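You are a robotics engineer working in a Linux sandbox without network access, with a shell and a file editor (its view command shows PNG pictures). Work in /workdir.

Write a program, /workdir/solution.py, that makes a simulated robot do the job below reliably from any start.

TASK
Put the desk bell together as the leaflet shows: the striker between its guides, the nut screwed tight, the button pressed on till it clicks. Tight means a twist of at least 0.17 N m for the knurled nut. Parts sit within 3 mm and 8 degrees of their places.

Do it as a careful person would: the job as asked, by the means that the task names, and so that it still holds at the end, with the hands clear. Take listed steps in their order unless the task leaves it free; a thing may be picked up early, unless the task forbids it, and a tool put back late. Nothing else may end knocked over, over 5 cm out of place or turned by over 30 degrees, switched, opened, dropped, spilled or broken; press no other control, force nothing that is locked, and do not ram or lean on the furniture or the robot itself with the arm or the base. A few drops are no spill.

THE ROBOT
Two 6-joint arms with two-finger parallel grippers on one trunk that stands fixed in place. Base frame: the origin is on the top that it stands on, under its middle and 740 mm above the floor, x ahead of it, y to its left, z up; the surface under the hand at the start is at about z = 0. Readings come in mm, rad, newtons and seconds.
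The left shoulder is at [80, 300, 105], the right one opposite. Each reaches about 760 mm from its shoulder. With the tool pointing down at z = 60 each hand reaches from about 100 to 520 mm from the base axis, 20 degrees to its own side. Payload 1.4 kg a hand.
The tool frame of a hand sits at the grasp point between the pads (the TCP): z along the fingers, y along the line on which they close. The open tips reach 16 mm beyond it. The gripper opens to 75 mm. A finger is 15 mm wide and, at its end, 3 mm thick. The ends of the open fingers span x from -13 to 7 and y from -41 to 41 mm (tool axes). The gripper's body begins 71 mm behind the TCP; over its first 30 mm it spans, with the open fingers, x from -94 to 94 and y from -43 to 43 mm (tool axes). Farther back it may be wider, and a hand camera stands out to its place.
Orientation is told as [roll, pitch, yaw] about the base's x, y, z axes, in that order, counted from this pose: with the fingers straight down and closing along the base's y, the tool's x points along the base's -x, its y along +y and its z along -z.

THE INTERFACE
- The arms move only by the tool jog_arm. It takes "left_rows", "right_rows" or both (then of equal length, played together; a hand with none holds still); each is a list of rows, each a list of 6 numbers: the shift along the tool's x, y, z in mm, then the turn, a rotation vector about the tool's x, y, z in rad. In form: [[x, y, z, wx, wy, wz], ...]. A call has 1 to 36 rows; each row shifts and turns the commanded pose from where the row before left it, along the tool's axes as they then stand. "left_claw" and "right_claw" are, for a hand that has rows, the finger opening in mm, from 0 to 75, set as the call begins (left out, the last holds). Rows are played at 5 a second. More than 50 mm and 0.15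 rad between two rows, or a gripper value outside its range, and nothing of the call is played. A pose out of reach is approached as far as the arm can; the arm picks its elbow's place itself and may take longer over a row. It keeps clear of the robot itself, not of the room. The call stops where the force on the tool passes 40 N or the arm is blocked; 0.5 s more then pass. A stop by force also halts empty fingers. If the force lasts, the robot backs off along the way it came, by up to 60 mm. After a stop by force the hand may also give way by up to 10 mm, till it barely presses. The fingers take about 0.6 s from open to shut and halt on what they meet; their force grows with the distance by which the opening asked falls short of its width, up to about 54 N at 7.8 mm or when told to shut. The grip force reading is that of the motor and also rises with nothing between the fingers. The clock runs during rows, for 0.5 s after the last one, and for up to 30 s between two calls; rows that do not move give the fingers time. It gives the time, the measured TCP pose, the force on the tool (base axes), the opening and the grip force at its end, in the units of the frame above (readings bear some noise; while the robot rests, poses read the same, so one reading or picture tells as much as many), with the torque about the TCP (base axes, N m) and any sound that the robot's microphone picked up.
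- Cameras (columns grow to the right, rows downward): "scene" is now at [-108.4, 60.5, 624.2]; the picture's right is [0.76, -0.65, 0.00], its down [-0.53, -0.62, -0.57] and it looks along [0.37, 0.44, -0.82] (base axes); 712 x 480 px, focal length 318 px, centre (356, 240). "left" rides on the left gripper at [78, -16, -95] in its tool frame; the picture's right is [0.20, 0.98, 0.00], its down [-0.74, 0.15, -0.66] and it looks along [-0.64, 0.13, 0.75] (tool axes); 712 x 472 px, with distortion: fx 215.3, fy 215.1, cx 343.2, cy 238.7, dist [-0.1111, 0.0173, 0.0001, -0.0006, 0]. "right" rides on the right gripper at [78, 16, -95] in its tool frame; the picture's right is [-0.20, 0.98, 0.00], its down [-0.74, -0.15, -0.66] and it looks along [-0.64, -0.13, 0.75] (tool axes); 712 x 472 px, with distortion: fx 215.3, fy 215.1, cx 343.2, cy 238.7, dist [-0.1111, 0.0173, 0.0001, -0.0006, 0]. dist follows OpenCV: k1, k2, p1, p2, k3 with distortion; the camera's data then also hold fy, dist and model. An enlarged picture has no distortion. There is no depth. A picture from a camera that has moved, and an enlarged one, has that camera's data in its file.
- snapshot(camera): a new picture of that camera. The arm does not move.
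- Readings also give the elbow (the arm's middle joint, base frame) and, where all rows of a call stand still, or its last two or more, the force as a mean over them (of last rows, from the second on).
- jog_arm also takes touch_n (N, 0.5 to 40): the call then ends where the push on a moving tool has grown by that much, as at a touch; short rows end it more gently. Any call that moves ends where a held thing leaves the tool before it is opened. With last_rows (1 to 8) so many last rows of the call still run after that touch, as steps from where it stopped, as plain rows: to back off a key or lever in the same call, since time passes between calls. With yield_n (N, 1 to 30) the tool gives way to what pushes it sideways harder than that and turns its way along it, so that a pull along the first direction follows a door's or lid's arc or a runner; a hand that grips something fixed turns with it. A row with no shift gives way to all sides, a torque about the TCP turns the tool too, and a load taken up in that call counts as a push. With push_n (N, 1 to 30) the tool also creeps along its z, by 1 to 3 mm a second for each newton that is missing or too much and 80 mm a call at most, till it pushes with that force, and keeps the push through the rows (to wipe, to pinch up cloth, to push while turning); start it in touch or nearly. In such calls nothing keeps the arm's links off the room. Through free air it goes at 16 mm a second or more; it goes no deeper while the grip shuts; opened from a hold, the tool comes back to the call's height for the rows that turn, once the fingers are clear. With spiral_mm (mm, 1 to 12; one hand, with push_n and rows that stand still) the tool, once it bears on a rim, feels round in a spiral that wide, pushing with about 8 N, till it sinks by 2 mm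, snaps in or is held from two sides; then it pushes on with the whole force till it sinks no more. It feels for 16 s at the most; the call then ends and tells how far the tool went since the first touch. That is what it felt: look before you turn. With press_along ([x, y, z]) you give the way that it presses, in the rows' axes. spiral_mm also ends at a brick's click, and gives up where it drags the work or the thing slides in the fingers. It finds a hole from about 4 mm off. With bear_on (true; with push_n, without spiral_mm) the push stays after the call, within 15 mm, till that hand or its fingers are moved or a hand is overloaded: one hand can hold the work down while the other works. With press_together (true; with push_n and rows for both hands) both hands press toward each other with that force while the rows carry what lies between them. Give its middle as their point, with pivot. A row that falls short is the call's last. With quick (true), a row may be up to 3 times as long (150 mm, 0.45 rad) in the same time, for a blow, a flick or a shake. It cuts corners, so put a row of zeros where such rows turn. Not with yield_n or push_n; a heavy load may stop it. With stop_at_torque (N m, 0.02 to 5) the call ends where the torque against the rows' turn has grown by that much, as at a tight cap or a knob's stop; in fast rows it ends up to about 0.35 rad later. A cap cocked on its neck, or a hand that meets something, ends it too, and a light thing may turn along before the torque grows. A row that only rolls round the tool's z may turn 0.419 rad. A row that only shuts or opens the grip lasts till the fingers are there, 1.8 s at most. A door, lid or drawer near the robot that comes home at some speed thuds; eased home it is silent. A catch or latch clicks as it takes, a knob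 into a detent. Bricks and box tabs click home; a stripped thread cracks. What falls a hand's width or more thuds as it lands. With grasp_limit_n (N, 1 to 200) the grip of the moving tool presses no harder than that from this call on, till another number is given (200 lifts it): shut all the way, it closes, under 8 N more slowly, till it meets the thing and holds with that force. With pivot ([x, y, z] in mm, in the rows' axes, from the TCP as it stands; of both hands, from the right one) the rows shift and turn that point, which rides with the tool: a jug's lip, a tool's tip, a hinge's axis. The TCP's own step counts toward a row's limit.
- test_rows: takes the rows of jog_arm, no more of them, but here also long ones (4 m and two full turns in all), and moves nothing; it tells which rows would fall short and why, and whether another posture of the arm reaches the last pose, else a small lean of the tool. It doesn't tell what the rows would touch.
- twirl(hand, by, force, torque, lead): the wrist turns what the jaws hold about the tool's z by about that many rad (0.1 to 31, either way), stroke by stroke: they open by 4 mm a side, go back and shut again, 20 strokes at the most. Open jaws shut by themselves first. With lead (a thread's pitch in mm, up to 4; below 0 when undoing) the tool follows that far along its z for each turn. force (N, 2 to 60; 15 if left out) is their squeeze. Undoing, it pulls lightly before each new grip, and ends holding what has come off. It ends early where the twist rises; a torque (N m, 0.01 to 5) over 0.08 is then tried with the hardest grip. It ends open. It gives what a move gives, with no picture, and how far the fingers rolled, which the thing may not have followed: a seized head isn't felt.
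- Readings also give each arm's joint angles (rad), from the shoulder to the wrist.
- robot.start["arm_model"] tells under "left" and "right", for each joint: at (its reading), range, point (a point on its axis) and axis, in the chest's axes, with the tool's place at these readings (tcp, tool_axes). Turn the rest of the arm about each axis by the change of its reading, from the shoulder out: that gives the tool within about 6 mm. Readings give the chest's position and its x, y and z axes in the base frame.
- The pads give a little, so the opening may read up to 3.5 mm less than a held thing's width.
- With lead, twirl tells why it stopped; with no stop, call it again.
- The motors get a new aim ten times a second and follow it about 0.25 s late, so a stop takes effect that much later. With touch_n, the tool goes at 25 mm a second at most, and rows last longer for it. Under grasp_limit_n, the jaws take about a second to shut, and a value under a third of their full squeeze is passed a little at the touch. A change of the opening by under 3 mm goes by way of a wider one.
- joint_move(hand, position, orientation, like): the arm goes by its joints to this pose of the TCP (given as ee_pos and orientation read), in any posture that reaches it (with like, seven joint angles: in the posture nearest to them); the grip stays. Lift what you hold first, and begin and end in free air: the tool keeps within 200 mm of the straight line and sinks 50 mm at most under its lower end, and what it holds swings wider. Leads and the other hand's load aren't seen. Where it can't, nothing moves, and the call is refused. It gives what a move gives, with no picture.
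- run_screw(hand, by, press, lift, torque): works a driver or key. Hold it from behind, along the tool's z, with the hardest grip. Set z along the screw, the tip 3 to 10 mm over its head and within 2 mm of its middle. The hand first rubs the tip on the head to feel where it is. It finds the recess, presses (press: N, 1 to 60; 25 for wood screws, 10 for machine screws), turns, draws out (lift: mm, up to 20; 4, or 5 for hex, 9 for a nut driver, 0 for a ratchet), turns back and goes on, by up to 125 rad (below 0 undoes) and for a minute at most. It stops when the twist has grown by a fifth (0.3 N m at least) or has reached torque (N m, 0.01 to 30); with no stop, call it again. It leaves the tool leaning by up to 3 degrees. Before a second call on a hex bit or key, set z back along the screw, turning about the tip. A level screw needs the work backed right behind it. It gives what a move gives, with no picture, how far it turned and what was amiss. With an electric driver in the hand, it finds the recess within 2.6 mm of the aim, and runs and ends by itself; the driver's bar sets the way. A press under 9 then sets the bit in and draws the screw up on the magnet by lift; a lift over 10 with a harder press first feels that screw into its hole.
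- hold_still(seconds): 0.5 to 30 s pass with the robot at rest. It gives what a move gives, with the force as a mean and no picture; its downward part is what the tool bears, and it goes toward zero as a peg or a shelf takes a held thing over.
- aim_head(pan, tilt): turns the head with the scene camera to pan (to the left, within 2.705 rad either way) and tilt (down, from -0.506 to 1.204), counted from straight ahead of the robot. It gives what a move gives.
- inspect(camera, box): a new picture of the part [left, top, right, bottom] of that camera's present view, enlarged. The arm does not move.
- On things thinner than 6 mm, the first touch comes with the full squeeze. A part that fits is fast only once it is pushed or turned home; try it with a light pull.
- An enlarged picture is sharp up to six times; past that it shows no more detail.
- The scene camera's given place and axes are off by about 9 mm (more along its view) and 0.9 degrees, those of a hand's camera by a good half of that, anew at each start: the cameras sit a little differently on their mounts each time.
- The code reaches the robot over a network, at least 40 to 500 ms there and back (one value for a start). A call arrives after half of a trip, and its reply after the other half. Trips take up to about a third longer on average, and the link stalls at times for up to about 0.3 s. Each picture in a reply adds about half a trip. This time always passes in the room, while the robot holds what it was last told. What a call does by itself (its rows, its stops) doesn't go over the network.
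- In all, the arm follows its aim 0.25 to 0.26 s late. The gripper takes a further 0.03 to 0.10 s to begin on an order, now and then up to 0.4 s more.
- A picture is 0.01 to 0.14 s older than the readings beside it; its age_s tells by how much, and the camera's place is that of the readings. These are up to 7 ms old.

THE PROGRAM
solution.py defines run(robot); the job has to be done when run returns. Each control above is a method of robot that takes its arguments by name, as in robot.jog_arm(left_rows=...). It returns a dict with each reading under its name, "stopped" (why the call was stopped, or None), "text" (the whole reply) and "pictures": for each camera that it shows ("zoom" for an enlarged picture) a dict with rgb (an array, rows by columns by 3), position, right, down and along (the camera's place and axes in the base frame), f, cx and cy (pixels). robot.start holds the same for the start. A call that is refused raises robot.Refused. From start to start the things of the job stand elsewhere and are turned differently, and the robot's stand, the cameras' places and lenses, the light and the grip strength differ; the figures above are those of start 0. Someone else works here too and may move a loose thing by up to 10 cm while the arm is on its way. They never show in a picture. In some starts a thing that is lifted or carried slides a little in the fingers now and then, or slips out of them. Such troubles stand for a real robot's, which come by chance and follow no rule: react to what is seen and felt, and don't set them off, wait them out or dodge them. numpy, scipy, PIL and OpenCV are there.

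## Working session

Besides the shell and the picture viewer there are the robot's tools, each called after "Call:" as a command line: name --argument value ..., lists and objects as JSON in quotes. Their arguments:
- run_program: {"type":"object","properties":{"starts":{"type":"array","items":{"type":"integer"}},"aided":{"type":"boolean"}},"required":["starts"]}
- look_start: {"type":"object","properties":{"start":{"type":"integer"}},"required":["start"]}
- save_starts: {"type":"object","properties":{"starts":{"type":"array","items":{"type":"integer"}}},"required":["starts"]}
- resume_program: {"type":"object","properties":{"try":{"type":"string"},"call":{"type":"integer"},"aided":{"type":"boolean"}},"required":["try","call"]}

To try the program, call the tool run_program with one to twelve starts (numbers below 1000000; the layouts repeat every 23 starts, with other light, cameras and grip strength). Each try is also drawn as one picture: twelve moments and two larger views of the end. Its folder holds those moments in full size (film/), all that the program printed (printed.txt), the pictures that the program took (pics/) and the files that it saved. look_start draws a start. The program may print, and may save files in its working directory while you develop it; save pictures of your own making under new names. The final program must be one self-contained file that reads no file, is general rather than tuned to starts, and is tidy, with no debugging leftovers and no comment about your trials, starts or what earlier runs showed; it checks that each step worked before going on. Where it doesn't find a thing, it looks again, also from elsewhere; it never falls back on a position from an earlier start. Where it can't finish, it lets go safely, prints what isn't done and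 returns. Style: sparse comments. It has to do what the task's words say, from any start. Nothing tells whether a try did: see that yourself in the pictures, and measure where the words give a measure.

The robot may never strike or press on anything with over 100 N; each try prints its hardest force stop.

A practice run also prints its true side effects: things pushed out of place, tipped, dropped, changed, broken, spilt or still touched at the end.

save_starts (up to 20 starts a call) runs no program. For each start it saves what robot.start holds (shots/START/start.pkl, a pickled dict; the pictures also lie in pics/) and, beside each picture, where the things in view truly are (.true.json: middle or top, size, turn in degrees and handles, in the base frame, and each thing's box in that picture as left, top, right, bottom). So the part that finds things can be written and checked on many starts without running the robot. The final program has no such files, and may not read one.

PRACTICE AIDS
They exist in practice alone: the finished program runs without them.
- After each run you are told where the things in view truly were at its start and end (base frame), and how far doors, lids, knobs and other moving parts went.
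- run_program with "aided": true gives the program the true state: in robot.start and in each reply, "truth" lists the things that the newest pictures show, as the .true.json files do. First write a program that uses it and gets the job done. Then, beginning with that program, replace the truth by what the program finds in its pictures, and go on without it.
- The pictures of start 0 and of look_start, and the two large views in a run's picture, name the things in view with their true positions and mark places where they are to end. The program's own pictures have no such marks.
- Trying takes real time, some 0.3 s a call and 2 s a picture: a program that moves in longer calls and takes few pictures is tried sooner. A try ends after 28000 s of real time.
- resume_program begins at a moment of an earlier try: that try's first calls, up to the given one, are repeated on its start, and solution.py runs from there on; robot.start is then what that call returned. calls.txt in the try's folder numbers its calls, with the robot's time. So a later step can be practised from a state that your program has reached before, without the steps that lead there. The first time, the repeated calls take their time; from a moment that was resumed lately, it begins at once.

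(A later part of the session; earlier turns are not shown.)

View /workdir/tmp/ov.png

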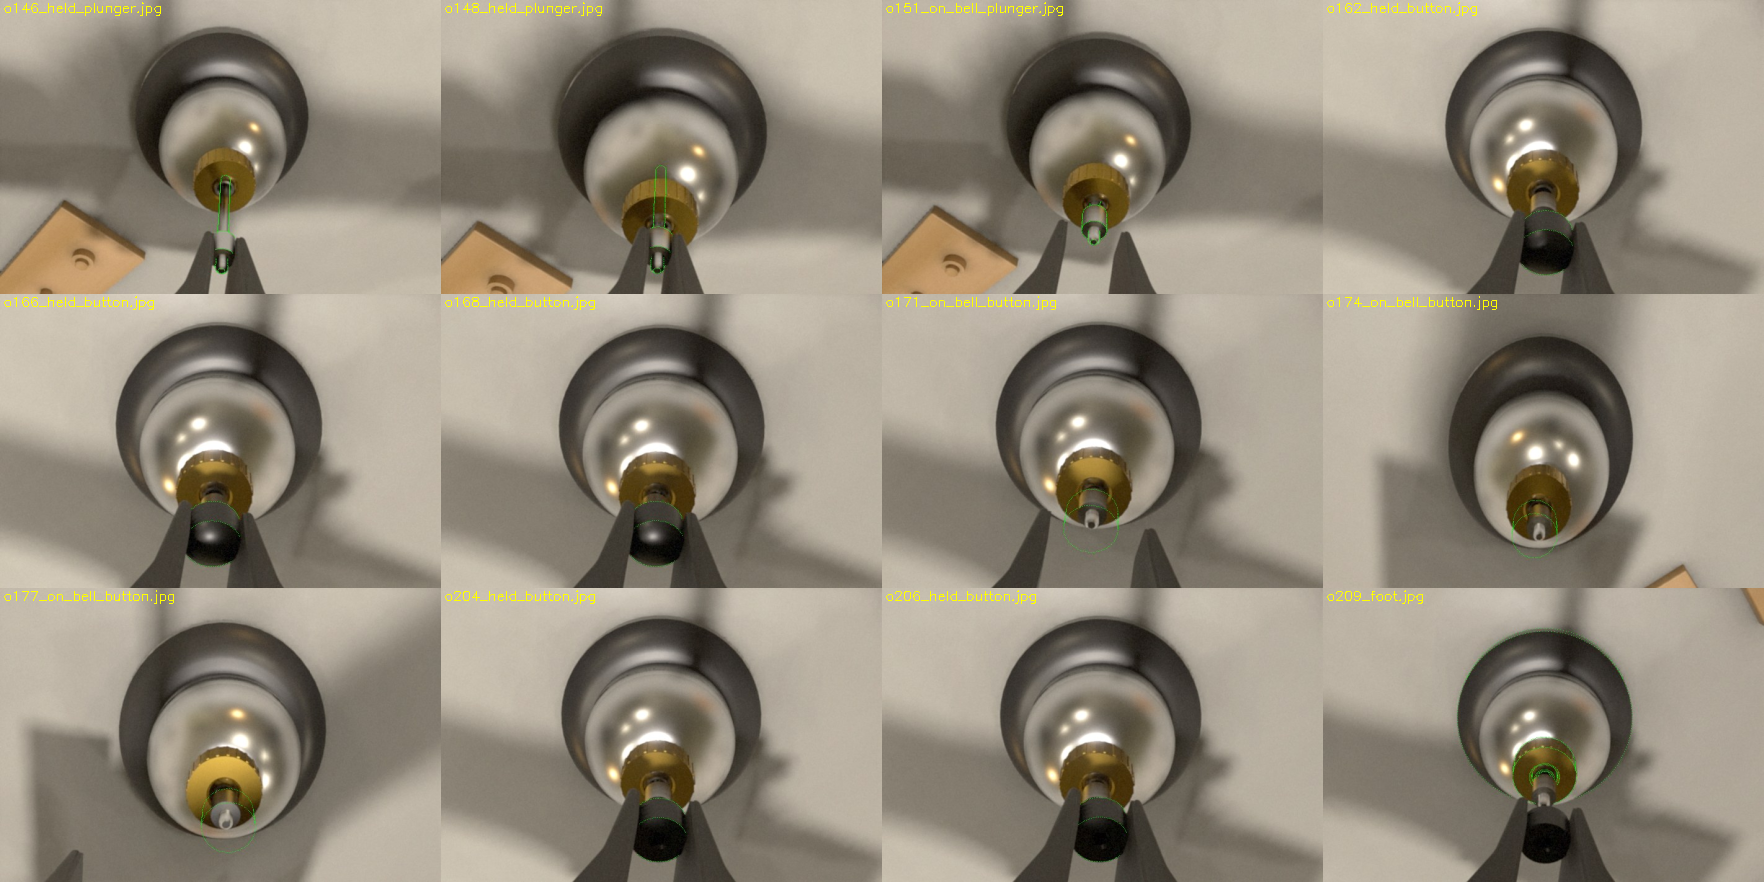

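```bash
cd /workdir && cat src/c_parts.py src/g_scout.py src/y_run.py
```

```text
# Shapes in mm, each standing on z = 0 with its axis along z.

def tube(radius, height, bore, lift=0.0):
    return Lathe([(bore + 0.85, 0, 0), (radius, 0, 0), (radius, height, 1), (bore + 0.85, height, 1),
                  (bore, height - 0.85, 1), (bore, 0.85, 0)], UP * lift)


def fingers(width, margin=0.4):
    def holds(X):
        x, y, up = X[..., 0], abs(X[..., 1]) - width / 2, 15.7 - X[..., 2]
        return np.min([up, y - 0.1, np.maximum(2.7 + 0.178 * up, 0.415 * up - 3.8) - y, 6.7 - x, 0.8 * x + 4.4 + 0.62 * up], 0) > -margin

    corners = [(-29.4, 0.1, -15), (-5.5, 0.1, 15.6), (6.1, 0.1, 15.74), (6.7, 2.76, 15.8), (6.7, 7.72, -12), (6.7, 18.53, -38)]
    return [Wire([[(x, s * (width / 2 + y), z) for x, y, z in corners] for s in (-1, 1)], holds, step=0.7)]


class Part:
    """tips: height of the fingertips when it is gripped; entry: height of the place that first meets the bell;
    seat: its height on the bell; rest: its height where it waits; reach: its extent, where it isn't round."""

    def __init__(self, name, solids, radius, height, tips=0.0, squeeze=20, entry=0.0, seat=0.0, rest=0.0, reach=None):
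        self.name, self.solids, self.radius, self.height = name, solids, radius, height
        self.tips, self.squeeze, self.entry, self.seat, self.rest = tips, squeeze, entry, seat, rest
        self.round, self.reach = reach is None, reach or radius
        self.middle, self.showing = UP * height * 0.7, solids
        self.whole, self.pose, self.handles = self, np.eye(4), ()

    @property
    def toppled(self):
        """Whether it has to be stood up on the table first; the plunger can't stand there."""
        return self.pose[2, 2] < 0.5 and self.whole is not PLUNGER


class Fallen(Part):
    """A part as it may lie after a fall: turned about y, z and y (degrees), with the place to grip it along y at that level.
    handles: places to grip it along x instead, as (x, y, width, tips)."""

    def __init__(self, part, turn, grasp, level, radius, height, tips, reach=None, handles=()):
        R = Rot.from_euler('yzy', turn, degrees=True).as_matrix()
        T = pose(R, UP * level - R @ grasp)
        super().__init__(part.name, [Posed(s, T) for s in part.solids], radius, height, tips, part.squeeze, reach=reach)
        self.whole, self.pose, self.middle, self.handles = part, T, UP * level, handles


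POST_TOP = 55.0
HAMMER = np.array([17.75, 0, 0])
TIP = np.array([0, 0, 15.8])

GUIDES = Wire([rectangle(12.9, 23.1, s * 6.36, s * 8.93, 18.2) for s in (-1, 1)])
FOOT = Part('foot', [Lathe([(0, 0, 0), (42, 0, 0), (42, 6.2, 1), (36, 11.2, 0), (26, 12.5, 0), (0, 12.5, 0)], step=1.2),
                     Lathe([(0, 12.5, 0), (4.9, 12.5, 0), (4.9, 42.4, 1), (4.9, 53.6, 0), (3.9, 55, 1), (3.35, 55, 1),
                            (2.44, 53.8, 1), (2.44, 20, 0), (0, 20, 0)])], 42, POST_TOP)
STRIKER = Part('striker', [tube(8.95, 4, 5.3), Lathe([(0, 0, 0), (5.5, 0, 0), (5.5, 13.2, 0), (4, 15.1, 1), (0, 15.1, 0)], HAMMER)],
               8.95, 15, tips=0.0, seat=13, reach=24)
SPACER = Part('spacer', [tube(8.44, 22, 5.32)], 8.44, 22, tips=13.5, seat=17)
WASHER = Part('washer', [Lathe([(5.37, 0, 0), (10.96, 0, 0), (10.96, 4.05, 1), (5.37, 4.05, 1)])], 11, 4, tips=-2.0, squeeze=12, seat=39, rest=14)
GONG = Part('gong', [Lathe([(27.5, 0, 0), (29, 0, 0), (29, 7, 0), (28.9, 9, 0), (28.6, 11, 0), (28, 13, 0), (27.2, 15, 0), (26.1, 17, 0),
                           (24.7, 19, 0), (23.45, 20.5, 0), (22, 22, 0), (20.3, 23.35, 0), (18.3, 24.6, 0), (15.5, 25.9, 0),
                           (12.5, 26.8, 0), (9, 27.45, 0), (5.35, 27.8, 1), (5.35, 26.5, 0)], step=0.9)],
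            29, 28, tips=0.1, entry=26.3, seat=17)
NUT = Part('nut', [tube(12.43, 9.6, 5.13)], 12.5, 10, tips=1.5, seat=45)
STEM = [(1.95, 40, 0), (4.5, 40, 0), (4.5, 49.1, 1), (2, 49.1, 0), (2, 54.2, 0), (1.15, 55, 1), (0, 55, 0)]
PLUNGER = Part('plunger', [Lathe([(0, 0, 0), (1.1, 0, 0), (1.95, 1, 0)] + STEM, step=0.4)], 4.5, 55, tips=42, seat=20, rest=8)
BUTTON = Part('button', [Lathe([(3.05, 0, 1), (8, 0, 1), (8, 9.9, 1), (5, 12, 0), (0, 12, 0), (0, 9, 0), (2.25, 9, 0), (2.25, 0.8, 1)])],
              8, 12, tips=2.0, squeeze=40, seat=69)
ORDER = [STRIKER, SPACER, WASHER, GONG, NUT, PLUNGER, BUTTON]
STRIKER.middle = np.array([6.0, 0, 4])
PLUNGER.showing = [Lathe([(0, 19, 0), (1.95, 19, 0)] + STEM, step=0.4)]
SOCKET = Lathe([(0, 0, 0), (6.5, 0, 0), (6.5, 18, 1), (3.2, 18, 1), (3.2, 10, 0), (0, 10, 0)])
PEGS = {WASHER: Part('peg', [], 7, 26), PLUNGER: Part('socket', [], 7, 26)}
FALLS = {STRIKER: [*(Fallen(STRIKER, (0, s * 78.8, 90), (7.15, 0, 3), 7.55, 16, 18, 1.5, 20, [(4.5, s * 10.4, 15.1, 2), (-1, -s * 7, 4, 6)])
                     for s in (-1, 1)),
                   Fallen(STRIKER, (26, 90, 180), (7.15, 0, 6.6), 4.7, 17.3, 18, 0, 20, [(0, -8, 17.9, 1), (0, 9.5, 11, 4)])],
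         SPACER: [Fallen(SPACER, (0, 0, 90), 11 * UP, 8.44, 8.44, 17, 3, 14, [(0, 0, 22, 3)])],
         WASHER: [Fallen(WASHER, (0, 0, 0), 2 * UP, 2, 11, 4, 0), Fallen(WASHER, (0, 0, 90), 2 * UP, 11, 11, 22, 7, 12, [(0, 0, 4, 10)])],
         NUT: [Fallen(NUT, (0, 0, 90), 4.8 * UP, 12.43, 12.5, 25, 8, 14, [(0, 0, 9.6, 10)])],
         PLUNGER: [Fallen(PLUNGER, (0, 0, 86.3), 44.5 * UP, 4.8, 4.5, 9, 0, 45)],
         BUTTON: [Fallen(BUTTON, (0, 0, 90), 5 * UP, 8, 8, 16, 3.5, 11, [(1, 0, 12, 4)]), Fallen(BUTTON, (0, 0, 180), 5 * UP, 7, 8, 12, 3)]}
UPTURNED_NUT = Fallen(NUT, (0, 0, 180), 4.8 * UP, 4.8, 12.5, 10, 1.5)


def has_colour(part, light, warm, red, ground):
    part = part.whole
    if part in (WASHER, PLUNGER):
        return red > 0.4 if part is WASHER else ground > 0.4 and red < 0.3
    if part in (STRIKER, NUT):
        return warm > 0.4 and red < 0.4 and ground < 0.45
    low, high = {FOOT: (-3, -0.4), BUTTON: (-3, -0.85), GONG: (-0.75, 0.3), SPACER: (-0.7, 0.3)}[part]
    return low < light < high and abs(warm) < 0.2 and ground < 0.45


def leaflet():
    turn = np.arange(13) * PI / 6
    runs = [rectangle(-210, 210, 0, 306, 0)] + [[(-201, s, 0), (201, s, 0)] for s in (96.5, 185.5, 273.5)]
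    runs += [[(x, s, 0), (x, 273.5, 0)] for x, s in ((-100.5, 96.5), (0, 8.5), (100.5, 96.5))]
    runs += [np.c_[100 + 35 * np.cos(turn), 46.5 + 35 * np.sin(turn), 0 * turn]]
    runs = [apply(pose(rot([PI / 3, 0, 0]), LEAFLET_EDGE), run) for run in runs]
    return Wire([runs[0], runs[-1]], step=16), Wire(runs[1:-1], step=8)


LEAFLET_EDGE = np.array([0, -96.5, 0])
LEAFLET = leaflet()


def grounded(C, T, point, height):
    """The upright pose of a thing seen at T from the camera at C, put where its point is that high."""
    eye, W = C[:3, 3], upright(yaw=yaw_of(C @ T))
    ray = apply(C @ T, point) - eye
    return shifted(W, eye + ray * (height - eye[2]) / ray[2] - apply(W, point))


def bright_rod(light, allowed):
    """Score and pose of the best bright streak with a collar in a plan view of the table, at a pixel to the mm."""
    def mean(image, length, width, x, y=0):
        return np.roll(cv2.blur(image, (length, width)), (-y, -x), (0, 1))

    n, best = len(light) // 2, (0, None)
    for a in np.arange(60) * PI / 60:
        L, where = (cv2.warpAffine(m, cv2.getRotationMatrix2D((n, n), np.degrees(a), 1), m.shape) for m in (light, allowed))
        ridge = np.maximum(cv2.morphologyEx(L, cv2.MORPH_TOPHAT, np.ones((5, 1))) - 0.01, 0)
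        ridge = cv2.dilate(ridge / (ridge + 0.06), np.ones((2, 1)))
        across, along = (g / (g + 0.04) for d in (0, 1) for g in [abs(cv2.Sobel(L, -1, d, 1 - d, scale=1 / 8))])
        sides, ends = cv2.dilate(across, np.ones((3, 1))), cv2.dilate(along, np.ones((1, 3)))
        for s in (1, -1):
            S = np.minimum(mean(ridge, 17, 1, -34 * s), mean(ridge, 17, 1, -16 * s))
            S -= np.maximum(mean(ridge, 11, 1, -55 * s) / 2, mean(ridge, 11, 1, 21 * s) / 4)
            S += sum(0.2 * (mean(sides, 7, 1, 0, 5 * k) + mean(ends, 1, 9, 5 * k)) - 0.35 * mean(across, 31, 3, -25 * s, 8 * k) for k in (1, -1))
            S *= where * np.roll(where, 40 * s, 1)
            y, x = np.unravel_index(S.argmax(), S.shape)
            if S[y, x] > best[0]:
                best = S[y, x], upright(yaw=a) @ upright([x - n, y - n, 0], PI * (s < 0))
    return best


class Scout(Eye):
    """Finds things on the table: with the head's camera first, then with the hand's."""

    def station(self, azimuth, radius, yaw=0.0):
        """A tool pose high over the table, leaning outward."""
        out = np.array([np.cos(azimuth), np.sin(azimuth), 0])
        return pose(rot(0.3 * np.cross(out, UP)) @ rot(UP * (azimuth + yaw)) @ DOWN, np.r_[self.chain.base, 200] + radius * out)

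    def head_picture(self):
        self.arm.take(self.robot.aim_head(pan=0.55, tilt=0.95))
        return self.robot.snapshot(camera='scene')['pictures']['scene']

    def find_leaflet(self, picture):
        view, C = View(picture), camera_pose(picture)
        spots = np.array([(x, y, 0.0) for x in range(0, 900, 18) for y in range(-550, 900, 18) if 280 < np.hypot(x, y) < 950])
        poses, found = np.tile(np.eye(4), (len(spots), 1, 1)), []
        poses[:, :3, 3] = spots
        for turn in np.arange(-3.1, 0, 0.05):
            poses[:, :3, :3] = Rot.from_rotvec(np.outer(np.arctan2(spots[:, 1], spots[:, 0]) + turn, UP)).as_matrix()
            seen = inv(C) @ poses
            scores = view.score(LEAFLET[0].P, LEAFLET[0].D, seen, 3)
            found += [(scores[i], seen[i]) for i in np.argsort(-scores)[:2]]
        T, share = view.find(LEAFLET, [T for _, T in sorted(found, key=lambda c: -c[0])[:16]], 0, lean=0.015, spin=0.05)
        self.note('leaflet', view, [(LEAFLET, T)], share, grounded(C, T, LEAFLET_EDGE, 0)[:2, 3])
        if share > 0.45:
            self.room.leaflet = shifted(grounded(C, T, LEAFLET_EDGE, 0), self.bias)

    def hidden(self, eye, P, margin=0):
        rays = np.linspace(eye, P, 60)
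        return self.room.to_leaflet(rays.reshape(-1, 3)).reshape(rays.shape[:-1]).min(0) < margin

    def tiles(self, camera, lens, C, step, zoom, far):
        """Enlarged pictures of the table within the arm's reach, each with the points of a grid that it is taken for."""
        grid = np.array([(x, y, 0.0) for x in range(-130, 650, step) for y in range(-420, 460, step) if np.hypot(x, y) < 660])
        grid[:, :2] += self.chain.base
        X, size = apply(inv(C), grid), np.array(lens['rgb'].shape[1::-1])
        u, distance = through(lens, X), np.linalg.norm(X, axis=1)
        half = step / 2 + max(15, min(part.radius for part in self.missing()),
                              *(part.reach for part in self.missing() if part.whole in self.strays))
        box = np.array([(x, y, z) for x in (-half, half) for y in (-half, half) for z in (0, 55)])
        keep = (distance < far) & (X[:, 2] > 0.5 * distance) & ((u > 0) & (u < size)).all(1)
        keep &= [not self.hidden(C[:3, 3], p + box[::2]).all() for p in grid]
        grid, tile = grid[keep], (u[keep] * zoom / size).astype(int) @ [1, 100]
        for points in (grid[tile == k] for k in np.unique(tile)):
            yield self.arm.picture(apply(inv(C), (points[:, None] + box).reshape(-1, 3)), camera, lens), points

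    def spot(self, part, view, C, points, span, least=0.55):
        """Places near these points where the picture shows the part's outline and colour, as (share, part, pose)."""
        if part in FALLS[PLUNGER]:
            yield from self.spot_rod(part, view, C, points, span)
            return
        solids = self.stack() if part is FOOT else [SOCKET] + part.showing if part is PLUNGER else part.solids
        back, level = inv(C), part.rest + part.middle[2]
        stray, lying = part.whole in self.strays, not part.round and part is not STRIKER
        yaws = np.arange(0, 2 * PI, 5 / part.reach) if lying else [0]
        guesses = [back @ upright(p + UP * part.rest, yaw) for p in points for yaw in yaws]
        for T in view.seek(solids[:1] if part is STRIKER else solids, guesses, span, best=5, k=2, least=0.08):
            T = back @ grounded(C, T, part.middle, level)
            if part is STRIKER:
                T = by_hammer(view, T)
            elif lying:
                T = view.seek(solids, [T @ upright(yaw=a * yaws[1] / 3) for a in range(-3, 4)], 4, best=1, k=2)[0]
            T, share = view.refine(solids, T, lean=0.02, spin=1e-3 if part.round else 0.1, reaches=(4, 3, 2, 2))
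            W, u = grounded(C, T, part.middle, level), view.draw(solids, T)[1]
            whole = len(u) > 0.9 * len(outline(solids, inv(T)[:3, 3])[0])
            size = np.linalg.norm((W - C)[:3, 3]) / np.linalg.norm(T[:3, 3])
            if stray and share > least and whole: self.note('match', view, [(solids, T)], NAME[id(part)], share, W[:3, 3], whole, size, np.array(view.colours(u)))
            if share > least and whole and abs(size - 0.98) < 0.08 + 0.04 * stray and not self.hidden(C[:3, 3], W[:3, 3]):
                share -= 0 if has_colour(part, *view.colours(u)) else 0.13 if stray else 1
                if share > least and not self.blank(W):
                    # On its head the button fits the upright outline too; only its bore tells them apart.
                    yield share + 0.08 * (part is FALLS[BUTTON][1]), part, W

    def spot_rod(self, part, view, C, points, span):
        """The same for the lying plunger, whose outline is lost in its shine."""
        middle = (np.min(points, 0) + np.max(points, 0)) / 2
        n = int(np.linalg.norm(points - middle, axis=1).max() + span) + 65
        P = np.dstack([*np.meshgrid(*[np.arange(-n, n + 1)] * 2), np.full((2 * n + 1, 2 * n + 1), 3)]) + middle
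        u, coarse = np.float32(view.pixel(apply(inv(C), P))), P[::4, ::4]
        rays = np.linspace(C[:3, 3], coarse, 40).reshape(-1, 3)
        slit = to_segment(rays, *apply(self.arm.tool, [(6, 0, 10), (6, 0, -60)])).reshape(40, *coarse.shape[:2]).min(0) < 8
        free = ~slit & ~self.hidden(C[:3, 3], coarse, 8) & (np.linalg.norm(coarse[:, :, None] - points, axis=3).min(2) < span + 45)
        free &= np.minimum(np.linalg.norm(coarse, axis=2), np.linalg.norm(coarse[..., :2] - self.chain.base, axis=2)) > 70
        allowed = cv2.resize(np.uint8(free), P.shape[:2]) & ((u > 0) & (u < view.size - 1)).all(2)
        light = cv2.GaussianBlur(view.img[..., 0], (0, 0), 0.3 * view.f / np.linalg.norm(middle - C[:3, 3]))
        score, W = bright_rod(np.log(cv2.remap(light, u, None, cv2.INTER_LINEAR, borderMode=cv2.BORDER_REPLICATE) + 0.5), allowed)
        if score > 0.65:
            guesses = [inv(C) @ shifted(W, middle) @ upright(yaw=a) for a in (-0.04, 0, 0.04)]
            T, share = view.find(part.solids, guesses, 2.5, k=2, lean=0.02, spin=0.1, reaches=(4, 3, 2, 2))
            self.note('rod', view, [(part.solids, T)], score, share, (C @ T)[:3, 3], np.degrees(yaw_of(C @ T)))
            W = grounded(C, T, part.middle, part.middle[2])
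            if score + share > 1.28 and not self.blank(W):
                yield (score + share) / 2, part, W

    def blank(self, W):
        """Whether close looks have twice shown nothing at this place."""
        return sum(np.linalg.norm(W[:2, 3] - p[:2]) < 20 for p in self.blanks) > 1

    def scan(self, camera, lens, C, step, zoom, far, bias):
        """Enters the missing parts that this camera sees."""
        found = []
        for view, points in self.tiles(camera, lens, C, step, zoom, far) if self.missing() else ():
            found += [match for part in self.missing() for match in self.spot(part, view, C, points, 0.7 * step)]
        for share, part, W in sorted(found, key=lambda c: -c[0]):
            W = shifted(W, bias)
            if not self.found(part.whole) and all(np.linalg.norm((W - V)[:2, 3]) > self.berth(part, other) for other, V in self.places.items()):
                self.places[part] = W
                self.unsure.add(part)
                self.note('found', None, None, camera, NAME[id(part)], share, W[:3, 3], np.degrees(yaw_of(W)))

    def berth(self, part, other):
        """How near to another thing's axis a part can be."""
        if part.whole not in self.strays:
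            return other.radius + part.radius
        return 3 + (other.radius if other is not FOOT else GONG.radius if GONG in self.built else 9)

    def found(self, part):
        return next((form for form in self.places if form.whole is part), None)

    def missing(self):
        """The parts without a place, in each way that they may stand or lie."""
        forms = []
        for part in [FOOT] + ORDER:
            if not self.found(part) and part not in self.built and not (self.held and self.held.whole is part):
                forms += [part] * (PEGS.get(part) not in self.places) + FALLS.get(part, []) * (part in self.strays)
        return forms

    def search_with_head(self):
        if self.room.leaflet is None:
            self.find_leaflet(self.head_picture())
        for azimuth, radius in ((-self.arm.links[0], 230), (1.75, 230), (1.75, 340)):
            self.travel(self.station(azimuth, radius))
        picture = self.head_picture()
        self.find_leaflet(picture)
        self.scan('scene', picture, camera_pose(picture), 70, 7, 1200, self.bias)

    def search_with_hand(self, wanted):
        for azimuth, yaw in ((-0.2, 1.57), (0.6, 1.57), (-1.2, 1.57), (1.2, -1.57), (0.0, -1.57), (-0.7, 0.0), (0.4, 0.0)):
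            if all(map(self.found, wanted)):
                break
            T = self.station(azimuth, 200, yaw)
            self.spread(5)
            if self.room.free(self.chain.solve(T), load=self.load()):
                self.travel(T)
                self.scan('left', self.arm.lens, self.arm.camera, 40, 4, 420, np.zeros(3))

    def search_round(self, part, p):
        for yaw, lean in ((0, 0.1), (1.3, 0.1), (-1.3, 0.1), (0, -0.3), (0, 0.5)):
            self.spread(5)
            T = self.vantage(p, part, 125, yaw, lean)
            if T is not None:
                self.travel(T)
                self.scan('left', self.arm.lens, self.arm.camera, 40, 4, 330, np.zeros(3))
            if self.found(part):
                break

    def locate(self, part):
        """The part as it stands or lies. It is looked for where it last was, then everywhere, then as a fallen one."""
        if not self.found(part) and part in self.traces:
            self.search_round(part, self.traces[part])
        if not self.found(part):
            self.search_with_head()
            self.search_with_hand([part])
        if not self.found(part) and part in FALLS and part not in self.strays:
            self.strays.add(part)
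            return self.locate(part)
        if not self.found(part):
            raise Failed(f'the {part.name} is not to be found')
        return self.found(part)


def run(robot):
    job = Job(robot)
    try:
        job.work()
    except Exception as why:
        print(f'Stopped: {why}. Still to do: {", ".join(job.undone())}.')
    else:
        print('The bell is together: nut tight, button clicked home.')
    job.leave()
```

```bash
cd /workdir && cat src/d_body.py src/f_eye.py
```

```text
class Body:
    """Where the hand and its camera truly are: a Kalman filter, fed with sightings of the thing at hand.

    State: each joint's offset, sag under weight, play and passing error; the camera's turn about the fingertips;
    the place of the thing."""

    SLOP = np.array([1.0, 1.2, 1.2, 2.0, 2.0, 2.0]) / 1000

    def __init__(self, chain, mount):
        self.chain, self.seat, self.thing, self.last, self.sightings = chain, mount, None, chain.q0, 0
        self.x = np.r_[np.zeros(6), np.array([0, 0.7, 2, 7, 8, 0]) / 1000, 0.42, 0.03, 0.1, 0.08, 0.08, 0.03, np.zeros(12)]
        self.P = np.diag(np.r_[np.array([10, 20, 25, 35, 35, 35, 0, 1, 1, 3, 3, 0]) / 1000, 0.12, np.full(5, 0.05),
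                               self.SLOP, np.full(3, 0.005), np.ones(3)] ** 2)
        self.prior = self.P.copy()

    @property
    def play(self):
        return self.x[12:18]

    @property
    def mount(self):
        R = rot(self.x[24:27])
        return pose(R, TIP - R @ TIP) @ self.seat

    def offset(self, q):
        return self.x[:6] + self.x[6:12] * self.chain.weight(q) + self.x[18:24]

    def links(self, q, aim):
        return q + self.offset(q) - self.play * np.clip(aim - q, -0.05, 0.05)

    def moved(self, q):
        keep = np.ones(30)
        keep[18:24] = np.exp(-abs(q - self.last) / 0.15 - abs(q - self.last).max() / 0.4)
        self.x, self.P, self.last = self.x * keep, self.P * np.outer(keep, keep), q
        self.P[18:24, 18:24] += np.diag((1 - keep[18:24] ** 2) * self.SLOP ** 2)

    def expect(self, thing, p, across, height):
        self.thing, self.x[27:] = thing, p
        self.P[27:], self.P[:, 27:] = 0, 0
        self.P[27:, 27:] = np.diag([across, across, height]) ** 2

    def unsettle(self):
        self.P = self.P + 0.2 * self.prior

    def touched(self, by):
        self.P[27:29, 27:29] += np.eye(2) * by ** 2

    def learn(self, q, aim, point, lift, depth, axis=None):
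        """Takes in a point (camera frame) seen lift mm above the thing's foot, and perhaps the upright's direction.
        Returns False, and changes nothing, where that is too unlike what is known."""
        x0, loads = self.x.copy(), np.r_[np.ones(6), self.chain.weight(q), -np.clip(aim - q, -0.05, 0.05), np.ones(6)]
        n = 3 if axis is None else 5
        for _ in range(3):
            T, axes, points = self.chain.frames(self.links(q, aim))
            C = T @ self.mount
            W, a = apply(C, point), C[:3, :3] @ (UP if axis is None else axis)
            axes = np.r_[axes, T[:3, :3].T]
            J = np.r_[np.cross(axes, W - np.r_[points, [apply(T, TIP)] * 3]).T, np.cross(axes, a).T[:2]]
            H = np.c_[np.tile(J[:, :6], 4) * loads, J[:, 6:], -np.eye(5, 3)][:n]
            sight = np.r_[W - C[:3, 3], 0, 0] * depth
            R = (np.diag([0.12, 0.12, 0.12, 0.005, 0.005]) ** 2 + np.outer(sight, sight))[:n, :n]
            r = np.r_[self.x[27:] + UP * lift - W, -a[:2]][:n] + H @ (self.x - x0)
            S = np.linalg.inv(H @ self.P @ H.T + R)
            K = self.P @ H.T @ S
            self.x = x0 + K @ r
        self.surprise = r @ S @ r  #dev
        if r @ S @ r > 30:
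            self.x = x0
            return False
        self.P = self.P - K @ H @ self.P
        self.P, self.sightings = (self.P + self.P.T) / 2, self.sightings + 1
        return True


class Arm:
    """Moves the left arm by true joint angles, leading each joint by its friction."""

    STIFF = np.array([65, 65, 70, 10, 10, 10]) * 1000

    def __init__(self, robot):
        self.robot, self.chain = robot, Chain(robot.start)
        self.lens = robot.start['pictures']['left']
        self.body = Body(self.chain, inv(read_pose(robot.start)) @ camera_pose(self.lens))
        self.q, self.clicked = self.chain.q0, False
        self.take(robot.start)
        self.aim, self.adrift = self.q.copy(), False
        self.extra, self.stick = np.zeros((2, 3, 6))

    def take(self, reply):
        self.reply, self.width = reply, reply['left_grip_width']
        self.q = np.array(reply['left_joint angles'])[[0, 1, 3, 4, 5, 6]]
        self.body.moved(self.q)
        return self.listen(reply)

    def listen(self, reply):
        self.clicked |= bool(re.search('snap|click', reply.get('heard') or ''))
        return reply

    @property
    def links(self):
        return self.body.links(self.q, self.aim)

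    @property
    def tool(self):
        return self.chain.fk(self.links)

    @property
    def camera(self):
        return self.tool @ self.body.mount

    def slack(self, links):
        if links is None:
            return -1.0
        q = links - self.body.x[:6]
        return min((q - self.chain.lo).min(), (self.chain.hi - q).min()) - 0.045

    def friction(self, q, way):
        load = abs(self.chain.weight(q))
        band = (np.array([9, 10, 8, 18.5, 19, 16]) + np.array([0, 2, 2, 9, 7, 0]) * load) / 1000
        return np.array([2, -3, -3, 0, 1, 1]) / 1000 + way * band + self.extra[way.astype(int), range(6)]

    def aims(self, path):
        """The motors' aims for a path of true angles; a joint that has nowhere to go is left slack."""
        held, way, out = self.links, np.zeros(6), []
        for links in path:
            d = links - held
            go = (abs(d) > 0.002) | (d * way > 0)
            way, held = np.sign(d) * go, np.where(go, links, held)
            out.append(held - self.body.offset(held) + (1 + self.body.play) * self.friction(held, way))
        return out, way

    def rows(self, aims):
        rows, last, T = [], self.aim, self.chain.fk(self.aim)
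        for aim in aims:
            D = inv(T) @ self.chain.fk(aim)
            n = int(max(np.linalg.norm(D[:3, 3]) / 46, np.linalg.norm(rotvec(D[:3, :3])) / 0.14)) + 1
            for q in np.linspace(last, aim, n + 1)[1:]:
                D, T = inv(T), self.chain.fk(q)
                D = D @ T
                rows.append((q, np.r_[D[:3, 3], rotvec(D[:3, :3])].tolist()))
            last = aim
        return rows

    def play(self, aims, retreat=False, **options):
        rows = self.rows(aims)
        for i in range(0, len(rows), 36):
            start = self.aim
            reply = self.take(self.robot.jog_arm(left_rows=[row for _, row in rows[i:i + 36]], **options))
            self.aim = rows[i:i + 36][-1][0]
            if reply['stopped'] or 'out of reach' in reply['text']:
                self.aim = self.q
                self.rest()
                return False
            if 'leant on' in reply['text'] and not retreat:
                self.play([q for q, _ in rows[i:i + 36][::-1]] + [start], True)
                self.rest()
                raise Again('the arm touched something')
        return True

    def rest(self):
        """Commands the pose that the arm has. Rows are relative, and the robot shifts the command where they fall short."""
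        q, T = self.q, self.chain.fk(self.q)
        try:
            self.take(self.robot.joint_move(hand='left', position=T[:3, 3].tolist(), like=np.insert(q, 2, 0).tolist(),
                                            orientation=Rot.from_matrix(T[:3, :3] @ DOWN).as_euler('xyz').tolist()))
            self.aim, self.adrift = q, False
        except self.robot.Refused:
            self.adrift = True

    def allows(self, path):
        """Whether the robot would take the hand along a path near its own body."""
        lead_in = [drawn_in(q) for q in np.linspace(self.links, path[0], 5)]
        poses = [self.chain.fk(q) for q in [self.aim, *lead_in, *self.aims(path)[0]]]
        rows = [np.r_[D[:3, 3], rotvec(D[:3, :3])].tolist() for D in (inv(A) @ B for A, B in zip(poses, poses[1:]))]
        try:
            short = self.listen(self.robot.test_rows(left_rows=rows)).get('left hand would fall short', '')
        except self.robot.Refused:
            return False
        return all(int(row) <= len(lead_in) for row in re.findall(r'\d+', short.split('(')[0]))

    def follow(self, path, free=True, **options):
        aims, way = self.aims(path)
        before = self.q
        done = self.play(aims, **options)
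        if done and free:
            miss = self.aim - self.q - self.friction(self.q, way)
            told = ((self.q - before) * way > 0.012) & (abs(miss) < 0.015)
            self.extra[way.astype(int), range(6)] += 0.25 * miss * told
            self.rest()
        return done

    def bearing(self, path, point, forces):
        """The aims for a path, from its first pose on, along which the tool presses down at a point."""
        aims = []
        for a, b, force in zip(path, path[1:], np.broadcast_to(forces, len(path) - 1)):
            lead = self.friction(b, np.sign(b - a) * (abs(b - a) > 0.0007))
            aims.append(b - self.body.offset(b) + lead - force * self.chain.jacobian(b, point)[2] / self.STIFF)
        return aims

    def relax(self):
        if self.play([self.aim + (self.q - self.aim) * s for s in (0.4, 0.8, 1)]):
            self.rest()

    def steps(self, A, B, speed):
        far = max(np.linalg.norm(B[:3, 3] - A[:3, 3]), 330 * np.linalg.norm(rotvec(A[:3, :3].T @ B[:3, :3])))
        n = max(3, int(np.ceil(5 * far / speed)))
        return 0.5 - 0.5 * np.cos(PI * np.arange(1, n + 1) / n)

    def straight(self, T, speed=50, start=None):
        A = self.tool if start is None else start
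        turn = rotvec(A[:3, :3].T @ T[:3, :3])
        return [self.chain.solve(pose(A[:3, :3] @ rot(turn * s), A[:3, 3] + (T[:3, 3] - A[:3, 3]) * s))
                for s in self.steps(A, T, speed)]

    def swing(self, a, b, speed=150):
        return [a + (b - a) * s for s in self.steps(self.chain.fk(a), self.chain.fk(b), speed)]

    def line(self, T, speed=50, **options):
        return self.follow(self.straight(T, speed), **options)

    def grip(self, opening, rows=3, **options):
        self.play([self.aim] * rows, left_claw=float(np.clip(opening, 0, 75)), **options)
        return self.width

    def sink(self, point, depth):
        """Lowers a point of the tool by the shoulder alone, which keeps the other joints from jerking."""
        links = self.links
        turn = -depth / self.chain.jacobian(links, apply(self.tool, point))[2, 1]
        return self.follow([links + np.eye(6)[1] * turn * s for s in (0.3, 0.7, 1)], free=False)

    def aside(self, point, target):
        """How far a point of the tool would pass from the target if it sank to it."""
        X = apply(self.tool, point)
        way = self.chain.jacobian(self.links, (X + target) / 2)[:3, 1]
        return (target - X - way * (target - X)[2] / way[2])[:2]

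    def nudge(self, step):
        """Tugs joints a little way against their friction, then leaves all of them slack."""
        before, way = self.q, np.sign(step).astype(int)
        tug = before + step + self.friction(before, way) + self.stick[way, range(6)]
        self.play([tug] * 3 + [before + step + self.friction(before, 0 * way)])
        short = np.clip(before + step - self.q, -0.005, 0.005)
        self.stick[way, range(6)] = np.clip(self.stick[way, range(6)] + 0.5 * short * abs(way), -0.015, 0.015)

    def centre(self, point, target, within, R=None):
        """Brings a point of the tool over the target with the wrist; given R, it turns the tool to that heading too."""
        start = self.q
        for _ in range(10):
            miss = np.r_[self.aside(point, target), 0 if R is None else rotvec(R @ self.tool[:3, :3].T)[2]]
            if np.linalg.norm(miss[:2]) < within and abs(miss[2]) < 0.02:
                return True
            J = self.chain.jacobian(self.links, apply(self.tool, point))
            J[:2] -= np.outer(J[:2, 1] / J[2, 1], J[2])
            step, n = np.zeros(6), 2 + (abs(miss[2]) >= 0.02)
            step[3:3 + n] = np.clip(np.linalg.lstsq(J[[0, 1, 5][:n], 3:3 + n], miss[:n], rcond=None)[0], -0.06, 0.06)
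            if self.slack(self.links + step) < -0.03 or (abs(self.q - start)[:5] > [0.03, 0.03, 0.03, 0.07, 0.07]).any():
                break
            self.nudge(step * (abs(step) > within / 400))
        self.rest()
        return False

    def picture(self, points, camera='left', lens=None):
        """An enlarged picture that holds these points (camera frame)."""
        lens = lens or self.lens
        size, pixels = np.array(lens['rgb'].shape[1::-1]), through(lens, points)
        lo, hi = np.clip(pixels.min(0), 0, size), np.clip(pixels.max(0), 0, size)
        half = size / 2 * np.clip(((hi - lo) / size).max(), 1 / 6, 1)
        mid = np.clip((lo + hi) / 2, half, size - half)
        box = [int(round(x)) for x in np.r_[mid - half, mid + half]]
        return View(self.listen(self.robot.inspect(camera=camera, box=box))['pictures']['zoom'])


def drawn_in(links):
    return np.r_[links[0], -0.65, 2.08, 1.4, PI / 2, links[5]]


def through(lens, points):
    """Pixels of points (camera frame) in a camera's whole picture."""
    x = points[:, :2] / np.maximum(points[:, 2:], 0.3 * np.linalg.norm(points, axis=1, keepdims=True))
    rr, (k1, k2) = np.minimum((x * x).sum(1, keepdims=True), 3), lens.get('dist', (0, 0))[:2]
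    return [lens['cx'], lens['cy']] + lens['f'] * x * (1 + k1 * rr + k2 * rr * rr)


def corners(part, margin):
    ring = np.array([(np.cos(a), np.sin(a), 0) for a in np.arange(8) * PI / 4]) * (part.reach + margin)
    return np.r_[ring, ring * (0.5 if part is FOOT else 1) + UP * (part.height + margin / 2)]


def by_hammer(view, T):
    """The striker's pose, given its ring's, turned to where the picture shows its hammer."""
    yaws = np.arange(48) * PI / 24
    hammer = outline(STRIKER.solids[1:], inv(T)[:3, 3])
    scores = view.score(*hammer, np.array([T @ upright(rot(a * UP) @ HAMMER - HAMMER) for a in yaws]), 2)
    return T @ upright(yaw=yaws[scores.argmax()])


class Eye:
    """Close looks with the hand's camera: at a part where it stands, at the bell, at what the hand holds."""

    def __init__(self, robot):
        self.robot, self.arm = robot, Arm(robot)
        self.body, self.chain, self.room = self.arm.body, self.arm.chain, Room(self.arm)
        self.places, self.built, self.strays = self.room.places, self.room.built, self.room.strays
        self.unsure, self.traces, self.bias, self.taken = set(), {}, np.zeros(3), {}
        self.gauged, self.done, self.blanks, self.axis = False, [], [], UP
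        self.grip, self.looks, self.clear = None, 0, 0.0
        self.yaws, self.votes = np.arange(360) * PI / 180, np.zeros(360)

    @property
    def held(self):
        return self.grip and self.grip.part

    @property
    def hold(self):
        return self.grip.pose

    def load(self):
        """Points round what the hand holds, in the tool's frame."""
        return apply(self.hold, np.r_[corners(self.held, 0), [np.zeros(3)]]) if self.held else np.zeros((0, 3))

    def spread(self, opening):
        if not self.held and abs(opening - self.arm.width) > 1.5:
            self.arm.grip(opening, 2)

    def travel(self, T):
        if self.arm.adrift:
            self.arm.rest()
        if not self.arm.follow(self.room.way(T, self.load())) and np.linalg.norm((self.arm.tool - T)[:3, 3]) > 8:
            raise Again('the arm was stopped on its way')

    def in_the_way(self):
        tool = inv(self.body.mount)
        return [(fingers(self.arm.width), tool)] + ([(self.held.solids, tool @ self.hold)] if self.held else [])

    def stack(self, without=None):
        """The bell so far; its loose parts lie off its axis and give no edges."""
        solids = list(FOOT.solids)
        for part, height in self.built.items():
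            if part is not without:
                solids += [tube(NUT.radius, 9.6, 5.13, height)] if part is NUT and NUT in self.done else [Screen(s, height) for s in part.solids]
        return solids

    def on_bell(self, height, yaw=0.0):
        return self.places[FOOT] @ upright(UP * height, yaw)

    def gauge_fingers(self):
        T = inv(self.body.mount)
        view = self.arm.picture(apply(T, [(x, y, z) for x, z in ((0, 28), (15, -40), (-35, -15)) for y in (-60, 60)]))
        solids = fingers(self.arm.width, -0.15)
        T, share = view.find(solids, at_depths(T, TIP, np.arange(0.79, 1.22, 0.015)), 16, best=6, lean=0.006, spin=0.006, reaches=(10, 6, 4, 3, 2, 2))
        self.note('fingers', view, [(solids, T)], share, (inv(T) @ inv(self.body.seat))[:3, 3])
        if share < 0.55:
            raise Again('the fingers are not to be made out')
        self.body.seat, self.gauged = inv(T), True

    def frame(self, part, doubt):
        points = corners(part, doubt + 4)
        if part is FOOT and PLUNGER in self.built:
            points = np.r_[points, corners(BUTTON, doubt + 4) + UP * BUTTON.seat]
        points = apply(inv(self.arm.camera) @ self.places[part], points)
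        if self.held:
            points = np.r_[points, apply(inv(self.body.mount) @ self.hold, corners(self.held, 4))]
        return self.arm.picture(points)

    def sight(self, part, doubt=3.0, view=None):
        """Looks for a part within doubt mm of where it should be, and corrects its place and the arm's model."""
        view, arm, body = view or self.frame(part, doubt), self.arm, self.body
        W, hiding, first = self.places[part], self.in_the_way(), not body.sightings
        T = inv(arm.camera) @ W
        spread = 0.01 + 0.6 * doubt / np.linalg.norm(T[:3, 3]) + 0.08 * first
        scales = 1 + 0.022 * np.arange(-round(spread / 0.022), round(spread / 0.022) + 1)
        turns = [0] if part.round or doubt < 5 else np.arange(-2, 3) * 2.4 / part.reach
        guesses = [G for a in turns for G in at_depths(T @ upright(yaw=a), part.middle, scales)]
        solids = self.stack() if part is FOOT else part.showing
        stray = part.whole in self.strays
        lean = 0.1 if first else 0.02 if part in (FOOT, PLUNGER) or stray else 0.004
        T, share = view.find(solids, guesses, doubt, hiding, lean=lean, spin=1e-3 if part.round else 0.1,
                             reaches=(12, 8, 5, 3, 2, 2) if first else (6, 4, 3, 2, 2))
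        point = POST_TOP * UP if part is FOOT else part.middle * UP
        seen = apply(T, point)
        ok = share > (0.3 if part in FALLS[PLUNGER] else 0.4)
        if ok:
            facts = arm.q, arm.aim, seen, point[2], 0.003 if part is FOOT else 0.008 if part is part.whole else 0.02, T[:3, 2] if part is FOOT else None
            ok = body.thing is part and body.learn(*facts)
            if not ok:
                p = apply(arm.camera, seen) - point
                raised = stray and p[2] > 4
                body.expect(part, np.r_[p[:2], p[2] if raised else 0 if stray or part is FOOT else W[2, 3]], 50, 2 if raised else 0.2)
                ok = body.learn(*facts)
            if not ok and part is FOOT and share > 0.65:
                body.unsettle()
                ok = body.learn(*facts)
        if ok:
            self.places[part] = upright(body.x[27:], yaw_of(W if part.round else arm.camera @ T))
            if part in self.unsure:
                self.correct(part, (self.places[part] - W)[:3, 3] * [1, 1, 0])
            if part is FOOT and not self.built:
                self.vote(view, T, np.linalg.norm((self.places[part] - W)[:2, 3]) > 8)
        else:
            body.thing = None
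        self.note(part.name, view, [(solids + ([GUIDES] if part is FOOT else []), T @ upright(yaw=yaw_of(self.places[part]) - yaw_of(arm.camera @ T)), hiding)], share, ok,
                  self.places[part][:3, 3], np.degrees(yaw_of(self.places[part])), 'moved', (self.places[part] - W)[:3, 3], 'sur', getattr(body, 'surprise', 0),
                  'scale', np.linalg.norm(apply(inv(arm.camera), self.places[part][:3, 3] + point)) / np.linalg.norm(seen))
        return ok

    def correct(self, part, shift):
        """What was seen only from afar is off in the same way as this part was."""
        self.unsure.remove(part)
        self.bias += shift
        for other in self.unsure & set(self.places):
            self.places[other] = shifted(self.places[other], shift)
        if self.room.leaflet is not None:
            self.room.leaflet = shifted(self.room.leaflet, shift)

    def vote(self, view, T, anew):
        """Adds this picture's evidence for the guides' direction."""
        T = T @ upright(yaw=-yaw_of(self.arm.camera @ T))
        votes = view.score(GUIDES.P, GUIDES.D, np.array([T @ upright(yaw=a) for a in self.yaws]), 1)
        self.votes = self.votes * (not anew) + votes - np.median(votes)
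        k = self.votes.argmax()
        a, b, c = self.votes[[k - 1, k, (k + 1) % 360]]
        self.places[FOOT] = upright(self.places[FOOT][:3, 3], self.yaws[k] + 0.5 * (a - c) / (a - 2 * b + c) * PI / 180)

    def vantage(self, p, part, height, yaw, lean):
        """A tool pose with the fingertips that high from which the camera sees a part at p well, or None."""
        height += max(self.held.tips, 0) + 10 if self.held else 0
        R = (upright(yaw=self.chain.polar(p)[1] + PI + yaw) @ inv(in_hand(lean, 0)))[:3, :3]
        T = pose(R, np.r_[p[:2], height] - R @ TIP - 0.3 * (height - 50) * unit(R[:, 0] * [1, 1, 0]))
        for out in (0, 25, 50):
            links = self.room.raised(T, 0, out)
            if links is not None and self.room.free(links, [part], self.load()):
                return self.chain.fk(links)

    def between_pads(self, hold):
        """The nearest pose that the shut pads leave to a part."""
        point, axis = apply(hold, self.grip.point), hold[:3, 2]
        return shifted(turned(hold, np.cross(axis, unit(axis * [1, 0, 1])), point), [0, -point[1], 0])

    def fit_in_hand(self, view, wide):
        """The held part's pose in a picture and the share of its outline seen; a wide fit allows for its having slid and swung."""
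        part, tool, point = self.held, inv(self.body.mount), self.grip.point
        hiding, holds = self.in_the_way()[:1], [self.hold, self.between_pads(self.hold)]
        if FOOT in self.places:
            hiding.append((self.stack(), inv(self.arm.camera) @ self.places[FOOT]))
        guesses = [G for H in holds for G in at_depths(tool @ H, point, (0.98, 1, 1.02))]
        if wide:
            guesses += [tool @ shifted(turned(holds[1], [0, a, 0], apply(holds[1], point)), [x, 0, z])
                        for a in np.arange(-4, 5) * 0.13 for x in (-5, 0, 5) for z in (-10, -5, 0, 5, 10)]
        freedom = dict(hiding=hiding, lean=0.02 + 0.06 * wide, spin=1e-3 if part.round else 0.05)
        fits = [view.refine(part.solids, T, **freedom) for T in view.seek(part.solids, guesses, 2.5 + wide, hiding, 3 + 5 * wide)]
        fits += [view.refine(part.solids, tool @ H, reaches=(3, 2, 2), **freedom) for H in holds]
        fits = [fit for fit in fits if abs(apply(self.body.mount @ fit[0], point)[1]) < 1.3] or [(tool @ self.hold, 0.0)]
        if not part.round:
            for T in (max(fits, key=lambda fit: fit[1])[0], tool @ self.hold):
                fits.append(view.refine(part.solids, view.swivel(part.solids, T, point), **freedom))
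        was = apply(tool @ self.hold, point)
        return max(fits, key=lambda fit: fit[1] - 0.008 * min(np.linalg.norm(apply(fit[0], point) - was), 10))

    def look_in_hand(self, view=None, wide=False):
        """Corrects the held part's pose in the hand, looking closer and wider where it seems to have slid."""
        part, tool, point, own = self.held, inv(self.body.mount), self.grip.point, view is None
        view = view or self.arm.picture(apply(tool @ self.hold, corners(part, 18 if wide else 6.5)))
        T, share = self.fit_in_hand(view, wide)
        D = inv(tool @ self.hold) @ T
        was, now = apply(tool @ self.hold, point), apply(T, point)
        scale = np.linalg.norm(was) / np.linalg.norm(now)
        self.note('held ' + part.name + ' wide' * wide, view, [(part.solids, T, self.in_the_way()[:1])], share, 'd', apply(D, point) - point, np.degrees(rotvec(D[:3, :3])), 'y', apply(self.body.mount @ T, point)[1], 'scale', scale)
        slid = np.linalg.norm(now * scale - was) > 0.8 or np.linalg.norm(rotvec(D[:3, :3])) > 0.035
        if not wide and (share < max(0.45, 0.78 * self.clear) or slid and not own):
            return self.look_in_hand(wide=own)
        if share < 0.35:
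            return False
        self.looks, self.clear = 1 if slid else min(self.looks + 1, 3), max(self.clear, share)
        self.grip.pose = self.body.mount @ at_depths(T, point, [scale ** (self.looks / (self.looks + 1)) if not wide else 1])[0]
        return True

    def look_on_bell(self, part, view, heights):
        """How high a part sits on the post and how it is turned against the guides; None where it isn't seen there."""
        F = inv(self.arm.camera) @ self.places[FOOT]
        hiding = self.in_the_way() + [(self.stack(part), F)]
        guesses, stray = [F @ upright(UP * z) for z in heights], part in self.strays
        if stray and part is STRIKER:
            guesses = [by_hammer(view, view.find(part.solids[:1], guesses, 1.5, hiding)[0])]
        T, share = view.find(part.solids, guesses, 1.5, hiding, lean=0.02 + 0.05 * stray, spin=1e-3 if part.round else 0.05)
        eye, mark = inv(F)[:3, 3], part.middle * UP if part is not STRIKER else 4 * UP
        ray = apply(inv(F) @ T, mark) - eye
        nearest = eye - ray * (eye[:2] @ ray[:2]) / (ray[:2] @ ray[:2])
        self.note('on bell ' + part.name, view, [(part.solids, T, hiding)], share, nearest - mark, (inv(F) @ T)[:3, 3], np.degrees(rotvec((inv(F) @ T)[:3, :3])))
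        if share > 0.35 + 0.2 * stray and np.linalg.norm(nearest[:2]) < 2 and np.linalg.norm((inv(F) @ T)[:2, 3]) < 4:
            return nearest[2] - mark[2], yaw_of(inv(F) @ T)
```

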